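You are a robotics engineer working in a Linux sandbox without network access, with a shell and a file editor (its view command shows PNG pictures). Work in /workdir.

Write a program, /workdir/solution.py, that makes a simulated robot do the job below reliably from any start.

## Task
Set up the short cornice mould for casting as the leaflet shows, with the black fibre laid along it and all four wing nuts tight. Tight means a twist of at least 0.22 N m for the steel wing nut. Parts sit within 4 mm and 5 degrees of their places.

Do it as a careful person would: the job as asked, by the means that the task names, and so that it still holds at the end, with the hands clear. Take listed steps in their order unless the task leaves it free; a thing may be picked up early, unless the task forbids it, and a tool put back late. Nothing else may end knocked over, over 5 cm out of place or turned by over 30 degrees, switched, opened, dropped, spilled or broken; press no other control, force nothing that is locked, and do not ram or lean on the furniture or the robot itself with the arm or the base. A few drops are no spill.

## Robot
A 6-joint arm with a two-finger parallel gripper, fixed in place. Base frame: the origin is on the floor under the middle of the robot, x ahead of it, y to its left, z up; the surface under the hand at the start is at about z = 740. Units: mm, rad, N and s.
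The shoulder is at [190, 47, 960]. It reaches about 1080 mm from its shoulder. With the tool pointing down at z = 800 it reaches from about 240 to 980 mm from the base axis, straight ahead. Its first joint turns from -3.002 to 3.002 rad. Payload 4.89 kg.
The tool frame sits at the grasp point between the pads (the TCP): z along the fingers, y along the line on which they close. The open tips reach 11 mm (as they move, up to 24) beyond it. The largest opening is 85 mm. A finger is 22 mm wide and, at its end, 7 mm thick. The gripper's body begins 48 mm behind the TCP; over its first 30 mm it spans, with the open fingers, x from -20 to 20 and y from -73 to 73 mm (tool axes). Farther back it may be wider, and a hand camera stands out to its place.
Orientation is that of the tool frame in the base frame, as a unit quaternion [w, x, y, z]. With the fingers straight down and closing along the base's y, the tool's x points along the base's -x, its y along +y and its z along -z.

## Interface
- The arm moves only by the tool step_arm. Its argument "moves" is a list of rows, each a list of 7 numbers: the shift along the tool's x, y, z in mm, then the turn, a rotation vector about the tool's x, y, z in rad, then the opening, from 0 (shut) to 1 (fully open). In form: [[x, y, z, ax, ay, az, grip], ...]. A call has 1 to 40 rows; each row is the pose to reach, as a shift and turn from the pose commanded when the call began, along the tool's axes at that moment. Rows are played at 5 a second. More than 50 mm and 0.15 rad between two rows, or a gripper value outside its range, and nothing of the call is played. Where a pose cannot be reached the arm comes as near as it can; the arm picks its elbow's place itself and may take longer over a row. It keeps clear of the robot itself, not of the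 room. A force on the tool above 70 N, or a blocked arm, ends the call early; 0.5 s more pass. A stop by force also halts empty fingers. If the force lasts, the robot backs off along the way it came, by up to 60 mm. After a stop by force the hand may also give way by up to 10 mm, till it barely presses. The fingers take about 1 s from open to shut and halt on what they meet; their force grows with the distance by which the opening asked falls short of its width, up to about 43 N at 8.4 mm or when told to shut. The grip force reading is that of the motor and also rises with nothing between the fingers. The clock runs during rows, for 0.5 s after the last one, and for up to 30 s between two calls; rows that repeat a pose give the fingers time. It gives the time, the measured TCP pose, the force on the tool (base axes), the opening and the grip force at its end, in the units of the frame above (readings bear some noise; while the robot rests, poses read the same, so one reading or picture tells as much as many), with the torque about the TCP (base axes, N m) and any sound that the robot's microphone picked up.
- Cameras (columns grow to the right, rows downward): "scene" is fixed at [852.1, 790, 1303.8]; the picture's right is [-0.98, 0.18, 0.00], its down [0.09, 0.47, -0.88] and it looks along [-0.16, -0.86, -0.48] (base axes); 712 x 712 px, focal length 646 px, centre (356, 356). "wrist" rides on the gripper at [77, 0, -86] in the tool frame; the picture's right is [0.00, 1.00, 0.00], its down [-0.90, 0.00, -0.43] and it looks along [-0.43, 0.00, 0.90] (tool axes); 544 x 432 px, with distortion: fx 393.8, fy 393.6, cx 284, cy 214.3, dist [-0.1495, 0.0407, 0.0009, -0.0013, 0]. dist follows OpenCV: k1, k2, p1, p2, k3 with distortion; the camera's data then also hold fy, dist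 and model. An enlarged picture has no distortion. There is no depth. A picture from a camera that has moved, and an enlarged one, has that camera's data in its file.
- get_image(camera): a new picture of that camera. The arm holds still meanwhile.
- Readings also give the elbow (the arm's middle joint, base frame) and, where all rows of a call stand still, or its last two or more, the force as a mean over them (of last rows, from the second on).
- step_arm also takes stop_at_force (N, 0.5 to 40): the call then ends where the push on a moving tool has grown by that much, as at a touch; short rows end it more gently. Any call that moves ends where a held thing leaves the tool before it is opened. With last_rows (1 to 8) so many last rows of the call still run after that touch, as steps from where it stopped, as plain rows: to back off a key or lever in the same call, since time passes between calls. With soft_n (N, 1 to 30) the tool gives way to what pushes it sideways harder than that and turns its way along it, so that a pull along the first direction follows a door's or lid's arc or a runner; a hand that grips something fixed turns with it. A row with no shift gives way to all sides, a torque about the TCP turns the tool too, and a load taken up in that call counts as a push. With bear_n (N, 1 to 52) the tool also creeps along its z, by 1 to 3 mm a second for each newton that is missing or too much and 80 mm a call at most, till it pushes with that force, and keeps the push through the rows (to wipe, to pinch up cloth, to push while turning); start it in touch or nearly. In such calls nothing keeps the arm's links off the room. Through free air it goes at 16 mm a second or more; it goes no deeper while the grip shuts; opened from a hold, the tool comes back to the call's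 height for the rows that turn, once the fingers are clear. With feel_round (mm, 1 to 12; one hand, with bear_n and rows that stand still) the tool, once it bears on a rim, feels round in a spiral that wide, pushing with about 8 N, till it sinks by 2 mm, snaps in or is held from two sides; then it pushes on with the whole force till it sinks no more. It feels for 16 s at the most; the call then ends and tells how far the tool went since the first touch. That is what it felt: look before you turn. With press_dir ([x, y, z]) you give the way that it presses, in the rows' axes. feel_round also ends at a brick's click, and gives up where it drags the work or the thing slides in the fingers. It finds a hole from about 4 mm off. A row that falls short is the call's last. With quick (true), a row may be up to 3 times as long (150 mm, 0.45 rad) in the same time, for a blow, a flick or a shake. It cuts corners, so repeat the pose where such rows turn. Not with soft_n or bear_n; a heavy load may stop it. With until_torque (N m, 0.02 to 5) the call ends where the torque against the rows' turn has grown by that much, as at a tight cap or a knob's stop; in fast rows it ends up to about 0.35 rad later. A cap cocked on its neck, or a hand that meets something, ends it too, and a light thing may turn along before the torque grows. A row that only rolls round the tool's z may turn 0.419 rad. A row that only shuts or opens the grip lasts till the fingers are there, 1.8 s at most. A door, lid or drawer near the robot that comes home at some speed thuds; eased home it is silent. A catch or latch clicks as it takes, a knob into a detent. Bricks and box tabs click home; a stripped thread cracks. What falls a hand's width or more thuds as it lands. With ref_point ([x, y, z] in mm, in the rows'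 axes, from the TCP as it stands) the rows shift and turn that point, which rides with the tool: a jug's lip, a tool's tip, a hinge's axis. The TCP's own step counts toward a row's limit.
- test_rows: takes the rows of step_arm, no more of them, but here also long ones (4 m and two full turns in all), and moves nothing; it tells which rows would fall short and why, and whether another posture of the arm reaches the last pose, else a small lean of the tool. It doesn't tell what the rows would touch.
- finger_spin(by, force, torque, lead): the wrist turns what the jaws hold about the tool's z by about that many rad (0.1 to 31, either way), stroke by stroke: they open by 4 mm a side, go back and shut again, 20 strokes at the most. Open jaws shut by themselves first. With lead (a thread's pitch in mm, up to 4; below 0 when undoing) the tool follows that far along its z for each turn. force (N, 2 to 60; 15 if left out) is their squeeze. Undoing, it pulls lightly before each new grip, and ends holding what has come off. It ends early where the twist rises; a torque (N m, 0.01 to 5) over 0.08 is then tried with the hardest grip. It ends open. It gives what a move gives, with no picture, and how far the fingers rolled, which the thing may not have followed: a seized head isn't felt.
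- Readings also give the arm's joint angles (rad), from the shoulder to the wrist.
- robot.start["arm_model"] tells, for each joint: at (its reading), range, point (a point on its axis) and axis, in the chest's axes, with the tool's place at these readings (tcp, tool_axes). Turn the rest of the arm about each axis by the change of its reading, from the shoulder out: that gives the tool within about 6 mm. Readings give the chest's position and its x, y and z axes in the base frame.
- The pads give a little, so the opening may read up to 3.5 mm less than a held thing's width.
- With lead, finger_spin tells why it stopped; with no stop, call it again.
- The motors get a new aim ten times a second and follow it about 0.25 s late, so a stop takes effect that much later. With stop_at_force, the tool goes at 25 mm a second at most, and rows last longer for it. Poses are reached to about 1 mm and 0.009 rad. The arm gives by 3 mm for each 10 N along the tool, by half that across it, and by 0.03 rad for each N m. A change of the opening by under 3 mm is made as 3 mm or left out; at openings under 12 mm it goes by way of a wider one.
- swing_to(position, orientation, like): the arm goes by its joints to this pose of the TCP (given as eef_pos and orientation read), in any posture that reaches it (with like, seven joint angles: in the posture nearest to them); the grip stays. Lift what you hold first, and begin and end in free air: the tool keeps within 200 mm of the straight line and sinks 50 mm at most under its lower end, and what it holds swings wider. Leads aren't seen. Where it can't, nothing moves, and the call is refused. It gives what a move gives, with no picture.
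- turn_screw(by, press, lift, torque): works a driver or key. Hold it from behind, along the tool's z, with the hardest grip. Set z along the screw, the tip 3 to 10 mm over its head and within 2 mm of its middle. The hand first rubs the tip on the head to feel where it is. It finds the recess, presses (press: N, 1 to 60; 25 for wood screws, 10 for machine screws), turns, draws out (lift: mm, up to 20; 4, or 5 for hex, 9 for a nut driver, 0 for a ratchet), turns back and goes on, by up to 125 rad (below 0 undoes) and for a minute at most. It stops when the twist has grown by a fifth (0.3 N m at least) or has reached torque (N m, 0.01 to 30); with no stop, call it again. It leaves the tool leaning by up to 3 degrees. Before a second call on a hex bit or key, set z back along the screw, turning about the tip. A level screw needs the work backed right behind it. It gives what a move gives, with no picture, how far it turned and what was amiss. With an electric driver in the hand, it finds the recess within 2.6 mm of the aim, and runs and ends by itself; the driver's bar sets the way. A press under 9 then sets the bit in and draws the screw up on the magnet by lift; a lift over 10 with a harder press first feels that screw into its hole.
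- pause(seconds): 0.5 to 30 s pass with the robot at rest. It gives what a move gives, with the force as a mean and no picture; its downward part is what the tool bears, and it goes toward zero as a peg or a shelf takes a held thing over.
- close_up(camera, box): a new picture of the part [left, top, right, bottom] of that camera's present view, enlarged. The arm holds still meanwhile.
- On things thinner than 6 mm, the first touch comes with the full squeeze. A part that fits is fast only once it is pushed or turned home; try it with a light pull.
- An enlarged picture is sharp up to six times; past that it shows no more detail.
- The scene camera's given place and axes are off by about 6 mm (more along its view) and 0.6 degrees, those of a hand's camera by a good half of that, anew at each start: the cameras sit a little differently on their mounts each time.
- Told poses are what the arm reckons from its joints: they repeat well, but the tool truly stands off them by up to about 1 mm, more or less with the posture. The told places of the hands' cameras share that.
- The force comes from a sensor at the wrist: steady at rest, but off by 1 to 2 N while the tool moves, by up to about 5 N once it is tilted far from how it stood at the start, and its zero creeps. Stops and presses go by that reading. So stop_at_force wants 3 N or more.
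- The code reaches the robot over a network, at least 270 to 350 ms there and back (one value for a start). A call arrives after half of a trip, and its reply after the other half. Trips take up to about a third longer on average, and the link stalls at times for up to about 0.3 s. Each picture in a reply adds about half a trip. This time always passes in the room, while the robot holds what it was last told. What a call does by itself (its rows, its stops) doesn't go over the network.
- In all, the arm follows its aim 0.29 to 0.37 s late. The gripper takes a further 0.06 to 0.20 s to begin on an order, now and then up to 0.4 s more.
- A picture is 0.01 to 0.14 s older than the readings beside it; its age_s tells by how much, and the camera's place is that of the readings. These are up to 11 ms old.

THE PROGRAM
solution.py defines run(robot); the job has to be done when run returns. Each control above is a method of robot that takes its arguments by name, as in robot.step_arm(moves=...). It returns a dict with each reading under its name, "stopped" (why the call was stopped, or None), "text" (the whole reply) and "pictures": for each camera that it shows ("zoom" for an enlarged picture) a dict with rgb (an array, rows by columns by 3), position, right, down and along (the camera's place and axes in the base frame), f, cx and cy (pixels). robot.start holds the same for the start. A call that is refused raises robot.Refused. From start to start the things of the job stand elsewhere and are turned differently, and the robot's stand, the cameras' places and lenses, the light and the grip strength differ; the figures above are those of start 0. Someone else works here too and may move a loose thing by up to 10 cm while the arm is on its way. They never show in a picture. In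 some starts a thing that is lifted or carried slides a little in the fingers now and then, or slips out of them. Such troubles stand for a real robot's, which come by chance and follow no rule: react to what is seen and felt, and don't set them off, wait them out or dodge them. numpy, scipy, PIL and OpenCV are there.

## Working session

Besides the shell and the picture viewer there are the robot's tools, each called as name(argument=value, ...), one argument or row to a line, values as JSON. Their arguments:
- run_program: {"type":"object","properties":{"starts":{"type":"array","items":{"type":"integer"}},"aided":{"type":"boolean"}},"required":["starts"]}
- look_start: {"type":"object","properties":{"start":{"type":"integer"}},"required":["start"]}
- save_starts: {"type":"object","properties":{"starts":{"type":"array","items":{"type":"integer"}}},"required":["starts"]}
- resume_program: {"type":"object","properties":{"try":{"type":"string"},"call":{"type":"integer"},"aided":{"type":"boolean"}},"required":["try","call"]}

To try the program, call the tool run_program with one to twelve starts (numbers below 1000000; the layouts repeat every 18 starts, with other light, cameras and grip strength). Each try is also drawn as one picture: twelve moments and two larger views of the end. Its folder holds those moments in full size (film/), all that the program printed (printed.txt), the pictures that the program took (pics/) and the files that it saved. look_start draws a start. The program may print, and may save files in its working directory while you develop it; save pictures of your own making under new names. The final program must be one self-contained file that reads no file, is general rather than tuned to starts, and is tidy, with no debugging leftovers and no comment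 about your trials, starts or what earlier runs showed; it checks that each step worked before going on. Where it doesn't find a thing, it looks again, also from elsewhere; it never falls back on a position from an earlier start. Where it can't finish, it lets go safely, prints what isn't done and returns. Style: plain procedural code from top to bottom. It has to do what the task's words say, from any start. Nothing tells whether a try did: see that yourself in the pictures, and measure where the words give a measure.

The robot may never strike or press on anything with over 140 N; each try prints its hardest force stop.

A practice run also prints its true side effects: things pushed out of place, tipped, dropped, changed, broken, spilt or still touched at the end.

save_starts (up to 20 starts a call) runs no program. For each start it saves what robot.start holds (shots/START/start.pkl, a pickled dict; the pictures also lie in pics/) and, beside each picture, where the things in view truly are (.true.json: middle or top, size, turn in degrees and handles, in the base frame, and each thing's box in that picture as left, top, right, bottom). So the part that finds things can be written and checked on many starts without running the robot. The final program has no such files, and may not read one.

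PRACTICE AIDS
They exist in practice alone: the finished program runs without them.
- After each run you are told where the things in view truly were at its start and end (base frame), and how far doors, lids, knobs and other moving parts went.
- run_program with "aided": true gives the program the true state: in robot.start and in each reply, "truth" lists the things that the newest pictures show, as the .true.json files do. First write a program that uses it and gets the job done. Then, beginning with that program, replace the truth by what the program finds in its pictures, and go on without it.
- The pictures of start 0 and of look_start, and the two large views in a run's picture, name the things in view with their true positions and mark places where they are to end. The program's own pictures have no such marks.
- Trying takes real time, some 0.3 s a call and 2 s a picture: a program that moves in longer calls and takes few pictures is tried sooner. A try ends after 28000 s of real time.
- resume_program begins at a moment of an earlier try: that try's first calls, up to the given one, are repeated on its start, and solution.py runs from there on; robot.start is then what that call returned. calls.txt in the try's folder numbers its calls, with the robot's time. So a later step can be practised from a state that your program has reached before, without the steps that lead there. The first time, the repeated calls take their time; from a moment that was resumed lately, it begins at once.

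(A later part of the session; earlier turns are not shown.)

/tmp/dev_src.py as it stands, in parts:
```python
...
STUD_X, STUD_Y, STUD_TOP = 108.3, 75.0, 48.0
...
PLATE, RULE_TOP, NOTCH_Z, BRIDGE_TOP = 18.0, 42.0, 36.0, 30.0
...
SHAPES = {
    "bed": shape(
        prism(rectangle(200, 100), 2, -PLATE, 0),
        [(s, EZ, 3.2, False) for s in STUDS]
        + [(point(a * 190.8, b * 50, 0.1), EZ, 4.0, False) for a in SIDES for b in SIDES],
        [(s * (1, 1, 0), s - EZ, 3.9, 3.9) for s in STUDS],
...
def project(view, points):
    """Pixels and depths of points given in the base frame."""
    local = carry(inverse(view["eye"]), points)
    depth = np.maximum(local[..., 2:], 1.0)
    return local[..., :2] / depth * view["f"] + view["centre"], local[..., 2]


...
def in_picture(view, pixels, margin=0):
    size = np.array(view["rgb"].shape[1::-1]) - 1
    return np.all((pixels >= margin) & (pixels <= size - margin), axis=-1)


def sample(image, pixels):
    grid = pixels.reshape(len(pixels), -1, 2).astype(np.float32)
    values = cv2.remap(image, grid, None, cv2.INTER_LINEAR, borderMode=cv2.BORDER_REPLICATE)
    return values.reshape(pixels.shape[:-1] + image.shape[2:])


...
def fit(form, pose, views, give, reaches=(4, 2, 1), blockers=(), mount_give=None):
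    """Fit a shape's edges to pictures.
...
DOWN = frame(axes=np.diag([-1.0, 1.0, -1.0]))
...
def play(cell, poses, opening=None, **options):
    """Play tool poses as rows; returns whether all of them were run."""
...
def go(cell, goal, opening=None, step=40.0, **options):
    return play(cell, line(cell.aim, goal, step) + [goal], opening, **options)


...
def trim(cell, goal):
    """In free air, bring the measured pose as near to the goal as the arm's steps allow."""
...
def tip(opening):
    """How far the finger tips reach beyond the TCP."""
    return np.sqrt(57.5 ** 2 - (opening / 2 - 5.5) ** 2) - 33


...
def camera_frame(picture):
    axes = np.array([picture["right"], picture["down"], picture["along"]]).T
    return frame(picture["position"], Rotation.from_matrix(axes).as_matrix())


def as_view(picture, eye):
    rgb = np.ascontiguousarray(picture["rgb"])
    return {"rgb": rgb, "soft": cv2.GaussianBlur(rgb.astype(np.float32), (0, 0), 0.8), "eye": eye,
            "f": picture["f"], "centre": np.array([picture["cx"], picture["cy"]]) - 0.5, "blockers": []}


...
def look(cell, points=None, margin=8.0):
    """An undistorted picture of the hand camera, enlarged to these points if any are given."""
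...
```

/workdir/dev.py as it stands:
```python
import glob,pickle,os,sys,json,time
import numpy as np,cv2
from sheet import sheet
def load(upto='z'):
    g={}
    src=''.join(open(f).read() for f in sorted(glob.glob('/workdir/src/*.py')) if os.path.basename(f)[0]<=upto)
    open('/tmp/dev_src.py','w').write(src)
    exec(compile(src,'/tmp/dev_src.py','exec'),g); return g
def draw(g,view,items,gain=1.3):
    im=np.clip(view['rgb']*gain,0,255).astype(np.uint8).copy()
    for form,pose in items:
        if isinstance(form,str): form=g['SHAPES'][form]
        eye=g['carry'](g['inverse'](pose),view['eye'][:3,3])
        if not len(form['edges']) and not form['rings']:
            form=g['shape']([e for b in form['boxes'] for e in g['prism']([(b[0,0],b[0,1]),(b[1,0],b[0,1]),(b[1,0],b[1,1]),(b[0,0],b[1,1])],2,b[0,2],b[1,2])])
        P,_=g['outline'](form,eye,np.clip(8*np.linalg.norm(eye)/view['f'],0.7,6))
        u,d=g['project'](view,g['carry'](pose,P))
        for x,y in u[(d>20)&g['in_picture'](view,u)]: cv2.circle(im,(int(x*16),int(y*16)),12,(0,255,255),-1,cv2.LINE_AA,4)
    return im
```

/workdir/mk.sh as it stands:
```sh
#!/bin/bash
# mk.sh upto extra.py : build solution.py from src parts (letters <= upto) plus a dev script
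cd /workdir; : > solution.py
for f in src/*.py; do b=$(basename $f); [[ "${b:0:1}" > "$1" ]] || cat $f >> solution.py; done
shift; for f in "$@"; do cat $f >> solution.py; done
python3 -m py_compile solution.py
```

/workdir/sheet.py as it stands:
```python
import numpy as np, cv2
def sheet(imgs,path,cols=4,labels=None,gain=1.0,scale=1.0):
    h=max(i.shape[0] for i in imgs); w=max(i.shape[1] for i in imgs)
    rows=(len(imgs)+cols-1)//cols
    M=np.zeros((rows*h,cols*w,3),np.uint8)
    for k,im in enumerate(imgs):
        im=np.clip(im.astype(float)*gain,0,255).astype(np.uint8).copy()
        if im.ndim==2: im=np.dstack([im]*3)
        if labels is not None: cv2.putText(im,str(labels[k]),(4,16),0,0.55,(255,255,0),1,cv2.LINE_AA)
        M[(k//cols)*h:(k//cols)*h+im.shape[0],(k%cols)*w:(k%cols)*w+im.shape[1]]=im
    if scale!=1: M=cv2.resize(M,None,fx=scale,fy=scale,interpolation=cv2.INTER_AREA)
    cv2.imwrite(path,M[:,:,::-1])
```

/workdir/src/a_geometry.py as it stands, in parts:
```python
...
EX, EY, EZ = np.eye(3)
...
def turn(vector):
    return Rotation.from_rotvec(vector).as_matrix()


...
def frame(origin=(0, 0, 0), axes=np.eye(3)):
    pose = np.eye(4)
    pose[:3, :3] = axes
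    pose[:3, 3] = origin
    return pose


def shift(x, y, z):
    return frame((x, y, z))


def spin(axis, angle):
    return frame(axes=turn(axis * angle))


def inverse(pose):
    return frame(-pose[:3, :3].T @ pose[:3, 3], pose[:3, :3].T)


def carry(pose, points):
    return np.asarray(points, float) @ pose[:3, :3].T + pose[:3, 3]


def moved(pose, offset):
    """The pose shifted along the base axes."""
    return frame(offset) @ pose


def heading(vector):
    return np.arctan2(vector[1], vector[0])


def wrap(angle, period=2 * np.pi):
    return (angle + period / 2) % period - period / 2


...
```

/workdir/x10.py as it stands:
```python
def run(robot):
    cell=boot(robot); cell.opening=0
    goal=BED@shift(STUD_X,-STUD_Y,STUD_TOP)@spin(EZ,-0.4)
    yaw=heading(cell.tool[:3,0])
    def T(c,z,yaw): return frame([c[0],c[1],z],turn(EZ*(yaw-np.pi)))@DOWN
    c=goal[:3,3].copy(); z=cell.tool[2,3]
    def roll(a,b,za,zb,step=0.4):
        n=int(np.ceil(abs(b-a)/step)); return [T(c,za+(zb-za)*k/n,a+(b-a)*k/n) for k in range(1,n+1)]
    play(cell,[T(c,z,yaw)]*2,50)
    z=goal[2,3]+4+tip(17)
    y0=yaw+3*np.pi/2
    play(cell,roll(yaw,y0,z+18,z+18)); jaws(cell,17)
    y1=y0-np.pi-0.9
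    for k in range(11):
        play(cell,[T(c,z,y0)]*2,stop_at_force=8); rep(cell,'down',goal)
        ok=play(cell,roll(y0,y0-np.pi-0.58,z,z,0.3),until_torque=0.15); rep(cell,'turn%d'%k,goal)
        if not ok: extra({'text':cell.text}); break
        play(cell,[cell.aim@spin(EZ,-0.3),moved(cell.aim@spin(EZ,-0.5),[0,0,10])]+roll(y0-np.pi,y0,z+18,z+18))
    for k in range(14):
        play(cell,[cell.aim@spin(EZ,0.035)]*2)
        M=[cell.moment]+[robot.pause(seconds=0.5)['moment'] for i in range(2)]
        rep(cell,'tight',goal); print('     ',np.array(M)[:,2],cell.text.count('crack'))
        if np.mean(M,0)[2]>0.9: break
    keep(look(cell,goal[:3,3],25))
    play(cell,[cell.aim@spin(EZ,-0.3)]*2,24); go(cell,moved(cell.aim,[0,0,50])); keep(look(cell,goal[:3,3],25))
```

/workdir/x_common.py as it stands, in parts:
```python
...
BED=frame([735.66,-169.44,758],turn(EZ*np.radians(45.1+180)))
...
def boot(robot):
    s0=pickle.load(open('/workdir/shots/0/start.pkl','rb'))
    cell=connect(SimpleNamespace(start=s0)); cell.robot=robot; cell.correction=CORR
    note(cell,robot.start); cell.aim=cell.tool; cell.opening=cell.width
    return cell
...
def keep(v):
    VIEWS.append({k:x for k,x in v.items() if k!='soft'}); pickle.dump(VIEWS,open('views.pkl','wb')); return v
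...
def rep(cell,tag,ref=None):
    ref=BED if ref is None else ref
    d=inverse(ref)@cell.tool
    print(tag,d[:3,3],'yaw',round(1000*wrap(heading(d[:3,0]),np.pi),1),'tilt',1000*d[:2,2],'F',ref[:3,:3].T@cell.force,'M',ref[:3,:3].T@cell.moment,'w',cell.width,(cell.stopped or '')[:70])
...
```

resume_program(
  try="015_start0",
  call=81,
)

```text
start 0: the program crashed; ended at 152 s after 2 calls; force stops 0; side effects: none; picture: runs/018_start0/film.png
truly, at the start (base frame, mm): green side rule middle [578.0, -10.0, 767.0], turned 46.0 degrees; red end stop middle [740.0, 8.0, 764.0], turned -44.0 degrees; pine lath middle [534.0, -322.0, 750.0], turned -48.0 degrees; blue bridge middle [937.0, -19.0, 755.0], turned -145.0 degrees; green side rule middle [612.0, -62.0, 767.0], turned -136.0 degrees; red end stop middle [773.0, 132.0, 764.0], turned 50.0 degrees; pine lath middle [474.0, -331.0, 750.0], turned -42.0 degrees; blue bridge middle [987.0, 34.0, 755.0], turned -132.0 degrees; fibre wad middle [862.0, 157.0, 749.0], turned 118.0 degrees; fibre wad middle [972.0, 219.0, 749.0], turned 163.0 degrees; fibre wad middle [1112.0, -5.0, 749.0], turned 122.0 degrees; brass pin middle [549.0, -464.0, 763.0], turned 54.0 degrees; brass pin middle [681.0, -515.0, 763.0], turned -123.0 degrees; brass pin middle [422.0, -153.0, 763.0], turned -71.0 degrees; brass pin middle [746.0, -354.0, 763.0], turned 59.0 degrees; steel wing nut middle [359.0, -333.0, 748.0], turned 60.0 degrees
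truly, at the end (base frame, mm): green side rule middle [683.0, -117.0, 785.0], turned 45.0 degrees; red end stop middle [740.0, 8.0, 764.0], turned -44.0 degrees; pine lath middle [534.0, -322.0, 750.0], turned -48.0 degrees; blue bridge middle [937.0, -19.0, 755.0], turned -145.0 degrees; green side rule middle [788.0, -222.0, 785.0], turned -135.0 degrees; red end stop middle [773.0, 132.0, 764.0], turned 50.0 degrees; pine lath middle [474.0, -331.0, 750.0], turned -42.0 degrees; blue bridge middle [987.0, 34.0, 755.0], turned -132.0 degrees; fibre wad middle [862.0, 157.0, 749.0], turned 118.0 degrees; fibre wad middle [972.0, 219.0, 749.0], turned 163.0 degrees; fibre wad middle [1112.0, -5.0, 749.0], turned 122.0 degrees; brass pin middle [681.0, -515.0, 763.0], turned -123.0 degrees; brass pin middle [422.0, -153.0, 763.0], turned -71.0 degrees; brass pin middle [746.0, -354.0, 763.0], turned 59.0 degrees; steel wing nut middle [606.0, -193.0, 814.0], turned 83.0 degrees; steel wing nut middle [266.0, -521.0, 748.0], turned 18.0 degrees
Traceback (most recent call last):
  File "solution.py", line 563, in run
    play(cell,roll(yaw,y0,z+18,z+18)); jaws(cell,17)
    ~~~~^^^^^^^^^^^^^^^^^^^^^^^^^^^^^
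  File "solution.py", line 393, in play
    note(cell, cell.robot.step_arm(moves=rows, **options))
               ~~~~~~~~~~~~~~~~~~~^^^^^^^^^^^^^^^^^^^^^^^
Refused: row 1 steps farther than a row can; nothing moved
```

```bash
cd /workdir && cat runs/018_start0/printed.txt | cut -c1-170
```

```text
Traceback (most recent call last):
  File "solution.py", line 563, in run
    play(cell,roll(yaw,y0,z+18,z+18)); jaws(cell,17)
    ~~~~^^^^^^^^^^^^^^^^^^^^^^^^^^^^^
  File "solution.py", line 393, in play
    note(cell, cell.robot.step_arm(moves=rows, **options))
               ~~~~~~~~~~~~~~~~~~~^^^^^^^^^^^^^^^^^^^^^^^
Refused: row 1 steps farther than a row can; nothing moved
```

```bash
cd /workdir && sed -i 's/play(cell,roll(yaw,y0,z+18,z+18)); jaws(cell,17)/play(cell,[T(c,z+18,yaw)]+roll(yaw,y0,z+18,z+18)); jaws(cell,17)/; s/play(cell,\[cell.aim@spin(EZ,-0.3),moved(cell.aim@spin(EZ,-0.5),\[0,0,10\])\]+roll/play(cell,[T(c,z,y0-np.pi-0.29),T(c,z,y0-np.pi),T(c,z+18,y0-np.pi)]+roll/' x10.py; ./mk.sh d x_common.py x10.py
```

```text
(no output)
```

resume_program(
  try="015_start0",
  call=81,
)

```text
start 0: the program ran to its end; ended at 285 s after 72 calls; force stops 0; side effects: none; picture: runs/019_start0/film.png
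truly, at the start (base frame, mm): green side rule middle [578.0, -10.0, 767.0], turned 46.0 degrees; red end stop middle [740.0, 8.0, 764.0], turned -44.0 degrees; pine lath middle [534.0, -322.0, 750.0], turned -48.0 degrees; blue bridge middle [937.0, -19.0, 755.0], turned -145.0 degrees; green side rule middle [612.0, -62.0, 767.0], turned -136.0 degrees; red end stop middle [773.0, 132.0, 764.0], turned 50.0 degrees; pine lath middle [474.0, -331.0, 750.0], turned -42.0 degrees; blue bridge middle [987.0, 34.0, 755.0], turned -132.0 degrees; fibre wad middle [862.0, 157.0, 749.0], turned 118.0 degrees; fibre wad middle [972.0, 219.0, 749.0], turned 163.0 degrees; fibre wad middle [1112.0, -5.0, 749.0], turned 122.0 degrees; brass pin middle [549.0, -464.0, 763.0], turned 54.0 degrees; brass pin middle [681.0, -515.0, 763.0], turned -123.0 degrees; brass pin middle [422.0, -153.0, 763.0], turned -71.0 degrees; brass pin middle [746.0, -354.0, 763.0], turned 59.0 degrees; steel wing nut middle [359.0, -333.0, 748.0], turned 60.0 degrees
truly, at the end (base frame, mm): green side rule middle [683.0, -117.0, 785.0], turned 45.0 degrees; red end stop middle [740.0, 8.0, 764.0], turned -44.0 degrees; pine lath middle [534.0, -322.0, 750.0], turned -48.0 degrees; blue bridge middle [937.0, -19.0, 755.0], turned -145.0 degrees; green side rule middle [788.0, -222.0, 785.0], turned -135.0 degrees; red end stop middle [773.0, 132.0, 764.0], turned 50.0 degrees; pine lath middle [474.0, -331.0, 750.0], turned -42.0 degrees; blue bridge middle [987.0, 34.0, 755.0], turned -132.0 degrees; fibre wad middle [862.0, 157.0, 749.0], turned 118.0 degrees; fibre wad middle [972.0, 219.0, 749.0], turned 163.0 degrees; fibre wad middle [1112.0, -5.0, 749.0], turned 122.0 degrees;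 brass pin middle [549.0, -464.0, 763.0], turned 54.0 degrees; brass pin middle [681.0, -515.0, 763.0], turned -123.0 degrees; brass pin middle [422.0, -153.0, 763.0], turned -71.0 degrees; brass pin middle [746.0, -354.0, 763.0], turned 59.0 degrees; steel wing nut middle [606.0, -193.0, 809.0], turned 70.0 degrees
-0.7 ] M [0.04 0.01 0.03] w 17.1 
down [ 1.23  0.13 27.9 ] yaw 1057.7 tilt [5.67 1.97] F [-0.11  0.26  0.3 ] M [-0.04 -0.    0.01] w 17.1 
turn6 [ 0.86  0.28 27.5 ] yaw 477.5 tilt [4.   0.18] F [-2.18  1.54 -0.5 ] M [0.02 0.01 0.03] w 17.5 
down [ 0.84  0.51 27.4 ] yaw 1059.2 tilt [7.55 2.64] F [0.02 0.32 0.1 ] M [-0.04  0.02  0.01] w 17.1 
turn7 [-0.24 -0.02 27.6 ] yaw 747.2 tilt [-0.36  1.97] F [ 0.17  0.69 -0.1 ] M [-0.01  0.04  0.02] w 14.7 stopped in row 13: the torque grew by the amount asked; the commanded 
   >> joints allow a turn about the tool's z of: [1.571, -4.363] | stopped in row 13: the torque grew by the amount asked; the commanded pose is now the measured one
tight [-0.31 -0.21 27.6 ] yaw 711.2 tilt [0. 0.] F [-0.04 -0.09 -0.1 ] M [-0.01  0.01  0.09] w 15.7 
      [0.09 0.09 0.09] 0
tight [-0.28 -0.12 27.6 ] yaw 683.4 tilt [0. 0.] F [ 0.24  0.33 -0.2 ] M [-0.06  0.03  0.2 ] w 16.4 
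      [0.2  0.18 0.16] 0
tight [-0.31 -0.21 27.6 ] yaw 650.2 tilt [0. 0.] F [ 0.24 -0.21  0.1 ] M [ 0.08 -0.02  0.3 ] w 17.1 
      [0.3  0.25 0.22] 0
tight [-0.41 -0.17 27.6 ] yaw 604.5 tilt [1.99 0.22] F [ 0.5 -0.1 -0.2] M [0.02 0.07 0.  ] w 18.5 stopped in row 2: the held thing left the tool; the commanded pose is 
      [ 0.   -0.01 -0.01] 0
tight [-0.41 -0.17 27.6 ] yaw 568.8 tilt [1.99 0.18] F [ 0.19 -0.08 -0.1 ] M [0.01 0.03 0.  ] w 17.1 
      [0. 0. 0.] 0
tight [-0.41 -0.17 27.6 ] yaw 533.0 tilt [1.99 0.15] F [0.26 0.11 0.  ] M [-0.01  0.03  0.01] w 17.1 
      [0.01 0.   0.  ] 0
tight [-0.41 -0.17 27.6 ] yaw 501.7 tilt [2.   0.11] F [ 0.08  0.19 -0.1 ] M [-0.02  0.01  0.05] w 17.8 
      [0.05 0.04 0.05] 0
tight [-0.48 -0.36 27.7 ] yaw 486.5 tilt [0. 0.] F [ 0.17  0.15 -0.1 ] M [-0.02  0.05  0.  ] w 13.6 
      [ 0.   -0.01  0.  ] 0
tight [-0.44 -0.26 27.7 ] yaw 431.8 tilt [0. 0.] F [0.43 0.26 0.  ] M [-0.04  0.05  0.01] w 17.1 
      [0.01 0.   0.  ] 0
tight [-0.44 -0.26 27.7 ] yaw 396.9 tilt [0. 0.] F [ 0.24  0.33 -0.1 ] M [-0.04  0.02  0.  ] w 17.1 
      [0. 0. 0.] 0
tight [-0.44 -0.26 27.7 ] yaw 362.0 tilt [0. 0.] F [-0.04 -0.09 -0.1 ] M [0.02 0.   0.04] w 17.8 
      [0.04 0.04 0.04] 0
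tight [-0.57 -0.32 27.7 ] yaw 325.9 tilt [0. 0.] F [ 0.05 -0.13  0.2 ] M [0.02 0.01 0.  ] w 26.9 
      [0. 0. 0.] 0
tight [-0.61 -0.41 27.7 ] yaw 289.9 tilt [0. 0.] F [0.22 0.02 0.  ] M [ 0.01  0.05 -0.01] w 17.1 
      [-0.01  0.    0.  ] 0
tight [-0.61 -0.41 27.7 ] yaw 255.7 tilt [0. 0.] F [0.22 0.02 0.3 ] M [-0.01  0.03  0.06] w 17.8 
      [0.06 0.06 0.07] 0
```

```bash
cd /workdir && cat runs/019_start0/printed.txt | cut -c1-150 | head -24
```

```text
down [ 1.21  0.36 27.6 ] yaw 1057.7 tilt [2.46 5.09] F [-0.21 -0.24  0.1 ] M [ 0.06 -0.02  0.01] w 17.1 
turn0 [-0.03  0.22 27.4 ] yaw 477.5 tilt [3.91 2.18] F [-2.15  1.09 -0.4 ] M [0.01 0.07 0.04] w 17.1 
down [ 1.02 -0.11 27.7 ] yaw 1056.3 tilt [0. 0.] F [-0.71 -0.14  0.2 ] M [ 0.03 -0.05  0.01] w 17.1 
turn1 [ 0.52 -0.01 27.6 ] yaw 477.5 tilt [-2.09  1.91] F [-2.15  0.55 -0.7 ] M [0.04 0.09 0.03] w 17.1 
down [ 0.75  0.01 27.5 ] yaw 1059.2 tilt [5.66 1.98] F [0.08 0.19 0.1 ] M [-0.02 -0.    0.01] w 17.1 
turn2 [ 0.41  0.25 27.6 ] yaw 475.7 tilt [ 4.09 -1.82] F [-1.83  1.07 -0.2 ] M [0.   0.09 0.04] w 17.1 
down [ 1.19  0.04 28.  ] yaw 1059.2 tilt [2.46 5.09] F [-0.31  0.56  0.2 ] M [-0.05  0.02  0.01] w 17.1 
turn3 [ 0.38  0.16 27.5 ] yaw 475.7 tilt [0. 0.] F [-2.39  0.76 -0.1 ] M [0.04 0.06 0.04] w 17.1 
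down [ 1.07  0.52 27.5 ] yaw 1060.5 tilt [ 4.44 -0.57] F [0.22 0.02 0.3 ] M [0.02 0.05 0.02] w 17.1 
turn4 [ 0.77  0.32 27.4 ] yaw 477.5 tilt [3.82 4.18] F [-2.24  0.59 -0.6 ] M [0.04 0.06 0.04] w 17.1 
down [ 0.9   0.38 27.8 ] yaw 1060.5 tilt [3.12 3.21] F [-0.09  0.04 -0.1 ] M [-0.01 -0.02  0.02] w 17.1 
turn5 [ 0.45  0.34 27.9 ] yaw 477.5 tilt [1.91 2.09] F [-2.33  1.17 -0.7 ] M [0.04 0.01 0.03] w 17.1 
down [ 1.23  0.13 27.9 ] yaw 1057.7 tilt [5.67 1.97] F [-0.11  0.26  0.3 ] M [-0.04 -0.    0.01] w 17.1 
turn6 [ 0.86  0.28 27.5 ] yaw 477.5 tilt [4.   0.18] F [-2.18  1.54 -0.5 ] M [0.02 0.01 0.03] w 17.5 
down [ 0.84  0.51 27.4 ] yaw 1059.2 tilt [7.55 2.64] F [0.02 0.32 0.1 ] M [-0.04  0.02  0.01] w 17.1 
turn7 [-0.24 -0.02 27.6 ] yaw 747.2 tilt [-0.36  1.97] F [ 0.17  0.69 -0.1 ] M [-0.01  0.04  0.02] w 14.7 stopped in row 13: the torque grew by the am
   >> joints allow a turn about the tool's z of: [1.571, -4.363] | stopped in row 13: the torque grew by the amount asked; the commanded pose is now t
tight [-0.31 -0.21 27.6 ] yaw 711.2 tilt [0. 0.] F [-0.04 -0.09 -0.1 ] M [-0.01  0.01  0.09] w 15.7 
      [0.09 0.09 0.09] 0
tight [-0.28 -0.12 27.6 ] yaw 683.4 tilt [0. 0.] F [ 0.24  0.33 -0.2 ] M [-0.06  0.03  0.2 ] w 16.4 
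      [0.2  0.18 0.16] 0
tight [-0.31 -0.21 27.6 ] yaw 650.2 tilt [0. 0.] F [ 0.24 -0.21  0.1 ] M [ 0.08 -0.02  0.3 ] w 17.1 
      [0.3  0.25 0.22] 0
tight [-0.41 -0.17 27.6 ] yaw 604.5 tilt [1.99 0.22] F [ 0.5 -0.1 -0.2] M [0.02 0.07 0.  ] w 18.5 stopped in row 2: the held thing left the tool; the 
```

```bash
cd /workdir && cat > x9.py <<'EOF'
def run(robot):
    cell=boot(robot); cell.opening=52
    goal=BED@shift(STUD_X,-STUD_Y,STUD_TOP)@spin(EZ,-0.4)
    p=BED@shift(STUD_X,-STUD_Y,RULE_TOP)@spin(EZ,np.radians(96-45.1))
    def see(p):
        v=keep(look(cell,carry(p,[0,0,9]),25)); p,sh,_=fit(SHAPES['nut'],p,[v],[2,2,.2,0,0,.3],(4,2,1,.5)); print('  nut',(inverse(goal)@p)[:3,3],sh,'yaw',np.degrees(heading(p[:3,0]))%180); return p
    p=see(p)
    yaw=heading(cell.tool[:3,0])
    def T(c,z,yaw): return frame([c[0],c[1],z],turn(EZ*(yaw-np.pi)))@DOWN
    c=p[:3,3].copy(); z=p[2,3]+10.8+tip(3)
    y=heading(p[:3,0]); y=yaw+1.57+wrap(y-yaw-1.57,np.pi)
    go(cell,T(c,z+12,y),16); trim(cell,T(c,z+12,y)); go(cell,moved(cell.aim,[0,0,-12])); play(cell,[cell.aim]*2,0); rep(cell,'shut',goal)
    for k in range(14):
        play(cell,[cell.aim@spin(EZ,0.035)]*2)
        M=[cell.moment]+[robot.pause(seconds=0.5)['moment'] for i in range(2)]
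        rep(cell,'tight',goal); print('     ',np.array(M)[:,2],cell.text.count('crack'))
        if np.mean(M,0)[2]>0.8: break
    play(cell,[cell.aim]*2,16); go(cell,moved(cell.aim,[0,0,30]))
    print(heading(cell.tool[:3,0])-y); see(p@spin(EZ,0.7*wrap(heading(cell.tool[:3,0])-y)))
EOF
./mk.sh d x_common.py x9.py
```

```text
(no output)
```

resume_program(
  try="016_start0",
  call=129,
)

```text
start 0: the program ran to its end; ended at 322 s after 51 calls; force stops 0; side effects: none; picture: runs/020_start0/film.png
truly, at the start (base frame, mm): green side rule middle [578.0, -10.0, 767.0], turned 46.0 degrees; red end stop middle [740.0, 8.0, 764.0], turned -44.0 degrees; pine lath middle [534.0, -322.0, 750.0], turned -48.0 degrees; blue bridge middle [937.0, -19.0, 755.0], turned -145.0 degrees; green side rule middle [612.0, -62.0, 767.0], turned -136.0 degrees; red end stop middle [773.0, 132.0, 764.0], turned 50.0 degrees; pine lath middle [474.0, -331.0, 750.0], turned -42.0 degrees; blue bridge middle [987.0, 34.0, 755.0], turned -132.0 degrees; fibre wad middle [862.0, 157.0, 749.0], turned 118.0 degrees; fibre wad middle [972.0, 219.0, 749.0], turned 163.0 degrees; fibre wad middle [1112.0, -5.0, 749.0], turned 122.0 degrees; brass pin middle [549.0, -464.0, 763.0], turned 54.0 degrees; brass pin middle [681.0, -515.0, 763.0], turned -123.0 degrees; brass pin middle [422.0, -153.0, 763.0], turned -71.0 degrees; brass pin middle [746.0, -354.0, 763.0], turned 59.0 degrees; steel wing nut middle [359.0, -333.0, 748.0], turned 60.0 degrees
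truly, at the end (base frame, mm): green side rule middle [683.0, -117.0, 785.0], turned 45.0 degrees; red end stop middle [740.0, 8.0, 764.0], turned -44.0 degrees; pine lath middle [534.0, -322.0, 750.0], turned -48.0 degrees; blue bridge middle [937.0, -19.0, 755.0], turned -145.0 degrees; green side rule middle [788.0, -222.0, 785.0], turned -135.0 degrees; red end stop middle [773.0, 132.0, 764.0], turned 50.0 degrees; pine lath middle [474.0, -331.0, 750.0], turned -42.0 degrees; blue bridge middle [987.0, 34.0, 755.0], turned -132.0 degrees; fibre wad middle [862.0, 157.0, 749.0], turned 118.0 degrees; fibre wad middle [972.0, 219.0, 749.0], turned 163.0 degrees; fibre wad middle [1112.0, -5.0, 749.0], turned 122.0 degrees; brass pin middle [549.0, -464.0, 763.0], turned 54.0 degrees; brass pin middle [681.0, -515.0, 763.0], turned -123.0 degrees; brass pin middle [422.0, -153.0, 763.0], turned -71.0 degrees; brass pin middle [746.0, -354.0, 763.0], turned 59.0 degrees; steel wing nut middle [606.0, -193.0, 809.0], turned 69.0 degrees
  nut [-0.7   0.48 -5.95] 0.8896797153024911 yaw 95.80663490180225
shut [-0.14  1.01 29.4 ] yaw 1284.1 tilt [1.8  0.87] F [ 2.01 -0.76  0.35] M [ 0.21 -0.16 -0.08] w 3.1 
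tight [-0.14  1.01 29.4 ] yaw 1261.5 tilt [ 2.66 -0.97] F [ 2.57 -1.37  0.1 ] M [ 0.19 -0.17  0.34] w 3.5 
      [0.34 0.25 0.23] 0
tight [-0.05  0.98 29.4 ] yaw 1228.9 tilt [0. 0.] F [ 3.33 -1.9   1.4 ] M [-0.23 -0.04  0.41] w 3.5 
      [0.41 0.33 0.22] 0
tight [-0.05  0.98 29.4 ] yaw 1192.1 tilt [ 2.62 -1.06] F [ 2.93 -0.76  0.  ] M [-0.06 -0.05  0.39] w 3.5 
      [0.39 0.28 0.2 ] 0
tight [-0.05  0.98 29.4 ] yaw 1158.2 tilt [ 2.61 -1.1 ] F [ 3.22 -2.18  0.9 ] M [ 0.15 -0.15  0.46] w 3.5 
      [0.46 0.34 0.26] 0
tight [ 0.05  0.94 29.4 ] yaw 1124.3 tilt [-2.59  1.14] F [ 3.65 -1.92  0.9 ] M [ 0.16 -0.16  0.49] w 3.5 
      [0.49 0.38 0.29] 0
tight [ 0.05  0.94 29.4 ] yaw 1093.1 tilt [ 2.57 -1.19] F [ 2.82 -0.5  -0.2 ] M [ 0.03 -0.12  0.5 ] w 3.5 
      [0.5  0.43 0.35] 0
tight [ 0.14  0.9  29.4 ] yaw 1060.5 tilt [-2.55  1.23] F [ 3.49 -2.29  0.7 ] M [ 0.07 -0.14  0.59] w 3.5 
      [0.59 0.42 0.31] 0
tight [ 0.14  0.9  29.4 ] yaw 1026.4 tilt [0. 0.] F [ 3.63 -1.16  1.  ] M [-0.32  0.06  0.61] w 3.5 
      [0.61 0.49 0.36] 0
tight [ 0.23  0.86 29.4 ] yaw 991.1 tilt [-2.5   1.31] F [ 3.24 -0.78  0.  ] M [ 0.12 -0.16  0.63] w 3.8 
      [0.63 0.52 0.4 ] 0
tight [ 0.14  0.9  29.3 ] yaw 958.3 tilt [ 2.48 -1.36] F [ 3.26 -1.01  0.5 ] M [-0.26  0.05  0.65] w 3.8 
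      [0.65 0.52 0.37] 0
tight [ 0.23  0.86 29.3 ] yaw 922.7 tilt [ 2.46 -1.4 ] F [ 3.2  -1.95  0.9 ] M [ 0.16 -0.22  0.74] w 3.8 
      [0.74 0.58 0.4 ] 0
tight [ 0.23  0.86 29.3 ] yaw 889.9 tilt [0. 0.] F [ 3.43 -0.86  0.3 ] M [-0.02 -0.07  0.68] w 3.8 
      [0.68 0.54 0.41] 0
tight [ 0.29  0.73 29.3 ] yaw 852.7 tilt [-2.41  1.48] F [ 3.61 -1.47  0.8 ] M [-0.23  0.02  0.78] w 3.8 
      [0.78 0.57 0.42] 0
tight [ 0.19  0.77 29.3 ] yaw 818.3 tilt [ 0.43 -1.95] F [ 3.07 -2.01  0.5 ] M [-0.09 -0.03  0.74] w 3.8 
      [0.74 0.55 0.43] 0
-0.4927981071945473
  nut [-0.44  0.45 -5.93] 0.7929824561403509 yaw 69.53699068105183
```

```bash
cd /workdir && cat runs/020_start0/printed.txt | cut -c1-150 | head -12
```

```text
  nut [-0.7   0.48 -5.95] 0.8896797153024911 yaw 95.80663490180225
shut [-0.14  1.01 29.4 ] yaw 1284.1 tilt [1.8  0.87] F [ 2.01 -0.76  0.35] M [ 0.21 -0.16 -0.08] w 3.1 
tight [-0.14  1.01 29.4 ] yaw 1261.5 tilt [ 2.66 -0.97] F [ 2.57 -1.37  0.1 ] M [ 0.19 -0.17  0.34] w 3.5 
      [0.34 0.25 0.23] 0
tight [-0.05  0.98 29.4 ] yaw 1228.9 tilt [0. 0.] F [ 3.33 -1.9   1.4 ] M [-0.23 -0.04  0.41] w 3.5 
      [0.41 0.33 0.22] 0
tight [-0.05  0.98 29.4 ] yaw 1192.1 tilt [ 2.62 -1.06] F [ 2.93 -0.76  0.  ] M [-0.06 -0.05  0.39] w 3.5 
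      [0.39 0.28 0.2 ] 0
tight [-0.05  0.98 29.4 ] yaw 1158.2 tilt [ 2.61 -1.1 ] F [ 3.22 -2.18  0.9 ] M [ 0.15 -0.15  0.46] w 3.5 
      [0.46 0.34 0.26] 0
tight [ 0.05  0.94 29.4 ] yaw 1124.3 tilt [-2.59  1.14] F [ 3.65 -1.92  0.9 ] M [ 0.16 -0.16  0.49] w 3.5 
      [0.49 0.38 0.29] 0
```

```bash
cd /workdir
python3 - <<'EOF'
import json,numpy as np
for s in range(18):
    T=json.load(open(f'/workdir/shots/{s}/pics/000_scene.true.json'))['things']
    print(s,len(T),sorted(set(t['foot_top_z'][0] for t in T)), set(t['name'] for t in T)-{'green side rule','red end stop','pine lath','blue bridge','fibre wad','brass pin','steel wing nut'})
EOF
python3 -c "
import pickle,numpy as np
for s in range(18):
    st=pickle.load(open(f'/workdir/shots/{s}/start.pkl','rb')); print(s,st['eef_pos'],st['orientation'],np.round(st['pictures']['scene']['position']))
"
```

```text
0 16 [740.0] set()
1 16 [740.0] set()
2 16 [740.0] set()
3 16 [740.0] set()
4 16 [740.0] set()
5 16 [740.0] set()
6 16 [740.0] set()
7 16 [740.0] set()
8 16 [740.0, 747.0] set()
9 16 [740.0, 747.0] set()
10 16 [735.0, 740.0] set()
11 16 [740.0] set()
12 16 [740.0] set()
13 16 [740.0, 742.0] set()
14 16 [740.0] set()
15 16 [740.0] set()
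16 16 [740.0] set()
17 16 [740.0] set()
0 [379.5, -492.9, 1085.7] [0.0, 0.0, 1.0, 0.0] [ 852.  790. 1304.]
1 [143.1, 462.3, 1097.4] [0.0, 0.0, 1.0, 0.0] [ 627. -397. 1270.]
2 [399.9, 162.4, 1077.3] [0.001, 0.0, 1.0, 0.0] [1192.  600. 1265.]
3 [495.0, 325.4, 1024.1] [0.0, 0.0, 1.0, 0.001] [ 184. -640. 1317.]
4 [526.7, 191.9, 1022.7] [0.0, 0.0, 1.0, 0.0] [-400. -494. 1114.]
5 [537.6, 168.8, 1079.5] [0.0, 0.0, 1.0, 0.0] [ 785. -741. 1361.]
6 [555.8, -329.7, 1107.2] [0.0, 0.0, 1.0, 0.0] [ 227. -772. 1174.]
7 [605.1, -113.8, 1063.9] [0.0, -0.001, 1.0, 0.0] [-565. -749. 1200.]
8 [558.6, 42.1, 1028.2] [0.0, 0.0, 1.0, 0.0] [-634. -768. 1165.]
9 [544.4, 232.4, 1054.1] [0.001, 0.0, 1.0, 0.0] [-590.  635. 1297.]
10 [532.6, 136.3, 1067.7] [0.0, 0.0, 1.0, 0.0] [-518.  710. 1279.]
11 [127.9, 438.0, 1095.0] [0.0, 0.001, 1.0, 0.0] [ 562. -523. 1151.]
12 [344.4, -439.6, 1004.7] [0.0, 0.0, 1.0, 0.0] [-442. -547. 1127.]
13 [569.2, 98.5, 1020.6] [-0.001, 0.0, 1.0, 0.0] [-504.  838. 1163.]
14 [171.4, -575.8, 1066.3] [0.0, 0.001, 1.0, 0.0] [-465. -604. 1117.]
15 [450.1, 294.1, 1060.1] [0.0, -0.001, 1.0, 0.001] [-582.  558. 1232.]
16 [583.2, -1.0, 1092.0] [0.001, 0.0, 1.0, 0.0] [ -68. -630. 1153.]
17 [536.3, -323.4, 1070.1] [0.0, 0.0, 1.0, 0.0] [-1160. -1044.  1652.]
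```

```bash
cd /workdir && cat > src/e_find.py <<'EOF'
# ---------------------------------------------------------------- finding things in pictures

TABLE = 740.0


def chart(place, half, pitch):
    """A level grid of points round a pose."""
    x, y = (np.arange(-h, h + 0.1, pitch) for h in half)
    points = np.stack(np.broadcast_arrays(x[None], y[:, None], 0.0), -1)
    return SimpleNamespace(place=place, half=np.array(half, float), pitch=pitch, points=carry(place, points))


def patches(grid, evidence, length, width, band, turns):
    """Score, for each grid point, the best rectangle with evidence inside and none round it."""
    best, angles = np.full(evidence.shape, -9, np.float32), np.zeros(evidence.shape, np.float32)
    reach = int(np.hypot(length / 2 + band, width / 2 + band) / grid.pitch) + 1
    u, v = np.meshgrid(*[np.arange(-reach, reach + 1) * grid.pitch] * 2)
    for angle in np.arange(turns) * np.pi / turns:
        along = abs(u * np.cos(angle) + v * np.sin(angle)) - length / 2
        across = abs(v * np.cos(angle) - u * np.sin(angle)) - width / 2
        inside = np.clip(0.5 - np.maximum(along, across) / grid.pitch, 0, 1)
        sides = (along < 0) & (across > 1) & (across < band + 1)
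        ends = (across < 0) & (along > 1) & (along < band + 1)
        kernel = inside / inside.sum() - 0.5 * sides / sides.sum() - 0.2 * ends / ends.sum()
        score = cv2.filter2D(evidence, -1, kernel.astype(np.float32), borderType=cv2.BORDER_CONSTANT)
        angles[score > best] = angle
        best = np.maximum(best, score)
    return best, angles


def peak_pose(grid, scores, angles):
    spot = np.unravel_index(scores.argmax(), scores.shape)
    return frame(grid.points[spot], grid.place[:3, :3]) @ spin(EZ, angles[spot]), scores[spot]


def bed_guesses(view):
    """Poses at which the picture shows something like the bed's pale core, the best first."""
    grid = chart(shift(450, 0, TABLE + PLATE + 22), (700, 1000), 5)
    pixels, depth = project(view, grid.points)
    radius = np.linalg.norm(grid.points[..., :2], axis=-1)
    seen = in_picture(view, pixels) & (depth > 100)
    pale = np.log(sample(view["soft"], pixels)[..., 2] + 5)
    pale = np.where(seen, pale, pale[seen].max() if seen.any() else 0).astype(np.float32)
    darkest = cv2.erode(cv2.blur(pale, (3, 3)), cv2.getStructuringElement(cv2.MORPH_ELLIPSE, (41, 41)))
    evidence = np.clip(pale - cv2.dilate(darkest, cv2.getStructuringElement(cv2.MORPH_ELLIPSE, (41, 41))), 0, 1) * seen
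    scores, angles = patches(grid, evidence.astype(np.float32), 300, 110, 30, 36)
    scores[(radius < 350) | (radius > 1050)] = -9
    guesses = []
    for _ in range(3):
        pose, score = peak_pose(grid, scores, angles)
        scores[np.linalg.norm(grid.points - pose[:3, 3], axis=-1) < 120] = -9
        pose = moved(pose, -22 * EZ) @ spin(EZ, np.pi * (pose[:3, 1] @ (pose[:3, 3] * (1, 1, 0)) < 0))
        pose, share, _ = fit(SHAPES["bed"], pose, [view], (20, 20, 5, 0, 0, 0.1), (25, 12, 6))
        guesses.append((score, share, pose))
    return guesses
EOF
cat > t1.py <<'EOF'
from dev import *
g=load(); globals().update(g)
np.set_printoptions(suppress=True,precision=2,linewidth=200)
ims=[]
for s in list(range(18))+[18,19,36,1013]:
    st=pickle.load(open(f'shots/{s}/start.pkl','rb')); p=st['pictures']['scene']; v=as_view(p,camera_frame(p))
    t=time.time(); G=bed_guesses(v)
    print(s,[(round(float(a),2),round(float(b),2),P[:3,3].round(),round(np.degrees(heading(P[:3,0])))) for a,b,P in G],round(time.time()-t,1))
    ims.append(draw(g,v,[('bed',G[0][2])]))
sheet(ims,'v/a.png',cols=6,scale=0.45)
EOF
python3 t1.py
```

```text
0 [(0.64, 0.82, array([ 737., -176.,  743.]), -134), (0.57, 0.26, array([446., 242., 726.]), -132), (0.5, 0.4, array([587.,  69., 769.]), -134)] 0.3
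1 [(0.62, 0.83, array([487., 632., 759.]), -45), (0.46, 0.31, array([680.,  99., 757.]), -45), (0.45, 0.5, array([397., 740., 741.]), -46)] 0.3
2 [(0.6, 0.91, array([ 735., -243.,  756.]), -135), (0.44, 0.45, array([1000.,  106.,  784.]), -1), (0.43, 0.56, array([ 989., -370.,  758.]), -40)] 0.3
3 [(0.66, 0.94, array([734., 208., 747.]), -89), (0.53, 0.56, array([643., 625., 763.]), -48), (0.5, 0.44, array([482., 214., 732.]), -94)] 0.3
4 [(0.69, 0.75, array([ 677., -234.,  745.]), -134), (0.6, 0.51, array([932.,  75., 736.]), -52), (0.57, 0.57, array([735., 125., 778.]), -47)] 0.3
5 [(0.62, 0.81, array([548., 633., 760.]), -44), (0.5, 0.46, array([265., 596., 735.]), -43), (0.5, 0.5, array([ 86., 812., 777.]), 39)] 0.3
6 [(0.65, 0.83, array([742., 158., 757.]), -90), (0.62, 0.49, array([573., 549., 780.]), -6), (0.54, 0.4, array([263., 642., 744.]), -105)] 0.3
7 [(0.67, 0.48, array([489., 261., 732.]), -133), (0.57, 0.78, array([ 744., -240.,  765.]), -135), (0.56, 0.49, array([921., 175., 767.]), -49)] 0.3
8 [(0.67, 0.75, array([ 679., -297.,  741.]), -135), (0.57, 0.55, array([917.,   8., 752.]), -37), (0.57, 0.36, array([ -67., -328.,  742.]), 179)] 0.3
9 [(0.62, 0.82, array([467., 589., 744.]), -45), (0.5, 0.57, array([562., 881., 737.]), -121), (0.43, 0.53, array([669., 744., 773.]), -43)] 0.3
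10 [(0.62, 0.85, array([506., 564., 749.]), -45), (0.48, 0.51, array([707., 786., 726.]), 41), (0.47, 0.43, array([ 10., 710., 761.]), -45)] 0.3
11 [(0.55, 0.35, array([-11., 766., 740.]), -40), (0.53, 0.55, array([ 25., 836., 767.]), 43), (0.5, 0.59, array([492., 680., 753.]), -53)] 0.4
12 [(0.65, 0.81, array([ 609., -447.,  747.]), -135), (0.51, 0.56, array([635.,  -8., 750.]), -125), (0.48, 0.47, array([ 526., -106.,  772.]), -131)] 0.3
13 [(0.54, 0.71, array([499., 620., 757.]), -45), (0.47, 0.45, array([112., 609., 746.]), -62), (0.44, 0.46, array([747., 824., 724.]), 46)] 0.3
14 [(0.59, 0.8, array([ 601., -315.,  764.]), -136), (0.58, 0.53, array([884., 175., 740.]), -56), (0.56, 0.54, array([677., 138., 760.]), -141)] 0.3
15 [(0.65, 0.76, array([461., 598., 750.]), -45), (0.46, 0.45, array([-100.,  772.,  750.]), -39), (0.43, 0.39, array([-26., 691., 780.]), -47)] 0.3
16 [(0.57, 0.75, array([692., 161., 765.]), -90), (0.54, 0.55, array([627., 716., 739.]), 0), (0.52, 0.47, array([413., 589., 763.]), -97)] 0.3
17 [(0.59, 0.87, array([ 467., -515.,  763.]), -135), (0.46, 0.31, array([  -1., -323.,  746.]), -146), (0.46, 0.58, array([ 736., -124.,  772.]), -46)] 0.3
18 [(0.63, 0.74, array([ 734., -166.,  743.]), -135), (0.52, 0.37, array([772., 272., 762.]), -135), (0.51, 0.44, array([ 946., -202.,  778.]), -37)] 0.3
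19 [(0.62, 0.82, array([495., 637., 747.]), -45), (0.57, 0.6, array([-199.,  990.,  730.]), 45), (0.55, 0.48, array([113., 785., 785.]), 48)] 0.3
36 [(0.61, 0.76, array([ 741., -178.,  747.]), -135), (0.58, 0.25, array([476., 307., 688.]), -128), (0.49, 0.51, array([ 984., -279.,  773.]), -43)] 0.3
1013 [(0.64, 0.79, array([564., 633., 736.]), -45), (0.52, 0.5, array([229., 820., 749.]), -53), (0.52, 0.45, array([291., 556., 738.]), -46)] 0.3
```

```bash
cd /workdir && python3 - <<'EOF'
s=open('src/e_find.py').read()
s=s.replace("for _ in range(3):\n        pose, score","for _ in range(10):\n        pose, score").replace("axis=-1) < 120] = -9","axis=-1) < 70] = -9")
s=s.replace("    return guesses\n","    return sorted(guesses, key=lambda guess: -guess[1] - 0.5 * guess[0])[:3]\n")
open('src/e_find.py','w').write(s)
EOF
python3 t1.py | cut -c1-150
```

```text
0 [(0.64, 0.82, array([ 737., -176.,  743.]), -134), (0.47, 0.51, array([ 778., -138.,  740.]), -137), (0.47, 0.46, array([1005., -273.,  764.]), -36)
1 [(0.62, 0.83, array([487., 632., 759.]), -45), (0.44, 0.56, array([ 36., 849., 781.]), 51), (0.42, 0.54, array([324., 779., 761.]), -40)] 0.5
2 [(0.6, 0.91, array([ 735., -243.,  756.]), -135), (0.44, 0.63, array([ 677., -299.,  757.]), -135), (0.43, 0.56, array([ 989., -370.,  758.]), -40)]
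3 [(0.66, 0.94, array([734., 208., 747.]), -89), (0.53, 0.56, array([643., 625., 763.]), -48), (0.47, 0.55, array([738., 304., 740.]), -89)] 0.5
4 [(0.69, 0.75, array([ 677., -234.,  745.]), -134), (0.54, 0.66, array([959.,  23., 729.]), -164), (0.57, 0.57, array([735., 125., 778.]), -47)] 0.5
5 [(0.62, 0.81, array([548., 633., 760.]), -44), (0.47, 0.58, array([475., 737., 748.]), -48), (0.48, 0.57, array([212., 779., 745.]), -84)] 0.5
6 [(0.65, 0.83, array([742., 158., 757.]), -90), (0.52, 0.56, array([649., 592., 774.]), 0), (0.62, 0.49, array([573., 549., 780.]), -6)] 0.5
7 [(0.57, 0.78, array([ 744., -240.,  765.]), -135), (0.48, 0.61, array([ 516., -142.,  741.]), -145), (0.6, 0.54, array([516., 289., 735.]), -133)] 0
8 [(0.67, 0.75, array([ 679., -297.,  741.]), -135), (0.47, 0.61, array([1000., -426.,  732.]), -179), (0.57, 0.55, array([917.,   8., 752.]), -37)] 0
9 [(0.62, 0.82, array([467., 589., 744.]), -45), (0.5, 0.57, array([562., 881., 737.]), -121), (0.44, 0.59, array([621., 835., 741.]), -46)] 0.4
10 [(0.62, 0.85, array([506., 564., 749.]), -45), (0.45, 0.61, array([695., 751., 771.]), -38), (0.42, 0.61, array([510., 595., 725.]), -50)] 0.4
11 [(0.5, 0.59, array([492., 680., 753.]), -53), (0.53, 0.55, array([ 25., 836., 767.]), 43), (0.48, 0.57, array([774., 458., 710.]), -137)] 0.4
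12 [(0.65, 0.81, array([ 609., -447.,  747.]), -135), (0.51, 0.56, array([635.,  -8., 750.]), -125), (0.49, 0.56, array([582., -86., 763.]), -136)] 0.
13 [(0.54, 0.71, array([499., 620., 757.]), -45), (0.41, 0.66, array([484., 626., 762.]), -46), (0.47, 0.49, array([614., 543., 728.]), -48)] 0.4
14 [(0.59, 0.8, array([ 601., -315.,  764.]), -136), (0.46, 0.59, array([753., 172., 767.]), -47), (0.58, 0.53, array([884., 175., 740.]), -56)] 0.4
15 [(0.65, 0.76, array([461., 598., 750.]), -45), (0.46, 0.56, array([459., 644., 732.]), -48), (0.36, 0.55, array([472., 464., 741.]), 41)] 0.4
16 [(0.57, 0.75, array([692., 161., 765.]), -90), (0.54, 0.55, array([627., 716., 739.]), 0), (0.52, 0.55, array([594., 562., 760.]), -127)] 0.4
17 [(0.59, 0.87, array([ 467., -515.,  763.]), -135), (0.41, 0.62, array([ 606., -393.,  740.]), -144), (0.46, 0.58, array([ 736., -124.,  772.]), -46
18 [(0.63, 0.74, array([ 734., -166.,  743.]), -135), (0.52, 0.57, array([ 780., -143.,  736.]), -141), (0.46, 0.51, array([ 678., -236.,  735.]), -13
19 [(0.62, 0.82, array([495., 637., 747.]), -45), (0.57, 0.6, array([-199.,  990.,  730.]), 45), (0.53, 0.5, array([614., 863., 755.]), -90)] 0.4
36 [(0.61, 0.76, array([ 741., -178.,  747.]), -135), (0.47, 0.57, array([ 781., -122.,  761.]), -137), (0.49, 0.51, array([ 984., -279.,  773.]), -43
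1013 [(0.64, 0.79, array([564., 633., 736.]), -45), (0.46, 0.54, array([505., 675., 744.]), -51), (0.52, 0.5, array([229., 820., 749.]), -53)] 0.4
```

```bash
cd /workdir && cat > t2.py <<'EOF'
from dev import *
g=load(); globals().update(g)
np.set_printoptions(suppress=True,precision=0,linewidth=200)
from collections import defaultdict
D=defaultdict(list); B={}
for s in range(18):
    st=pickle.load(open(f'shots/{s}/start.pkl','rb')); p=st['pictures']['scene']; v=as_view(p,camera_frame(p))
    b=bed_guesses(v)[0][2]; B[s]=b
    if s==11: continue
    print(s,'robot in bed frame',carry(inverse(b),[60,0,740]))
    for t in json.load(open(f'shots/{s}/pics/000_scene.true.json'))['things']: D[t['name']].append(carry(inverse(b),t['centre']))
for k,v in D.items(): print(k,np.min(v,0),np.max(v,0))
EOF
python3 t2.py
```

```text
0 robot in bed frame [ 346. -608.   -3.]
1 robot in bed frame [ 146. -749.  -19.]
2 robot in bed frame [ 306. -649.  -16.]
3 robot in bed frame [ 201. -676.   -7.]
4 robot in bed frame [ 257. -608.   -5.]
5 robot in bed frame [  93. -794.  -20.]
6 robot in bed frame [ 156. -683.  -17.]
7 robot in bed frame [ 310. -655.  -25.]
8 robot in bed frame [ 227. -648.   -1.]
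9 robot in bed frame [ 132. -704.   -4.]
10 robot in bed frame [  82. -715.   -9.]
12 robot in bed frame [  71. -704.   -7.]
13 robot in bed frame [ 132. -748.  -17.]
14 robot in bed frame [ 167. -604.  -24.]
15 robot in bed frame [ 142. -706.  -10.]
16 robot in bed frame [ 163. -632.  -25.]
17 robot in bed frame [ -74. -652.  -23.]
green side rule [ -87. -235.    2.] [  52. -134.   26.]
red end stop [-524. -256.   -1.] [-134.  159.   23.]
pine lath [ 218. -102.  -15.] [330. 143.   9.]
blue bridge [-381. -154.  -10.] [-38. 150.  14.]
fibre wad [-512. -244.  -16.] [-264.  206.    8.]
brass pin [  24. -242.   -2.] [565. 268.  29.]
steel wing nut [ 175. -231.  -17.] [478. 216.   7.]
```

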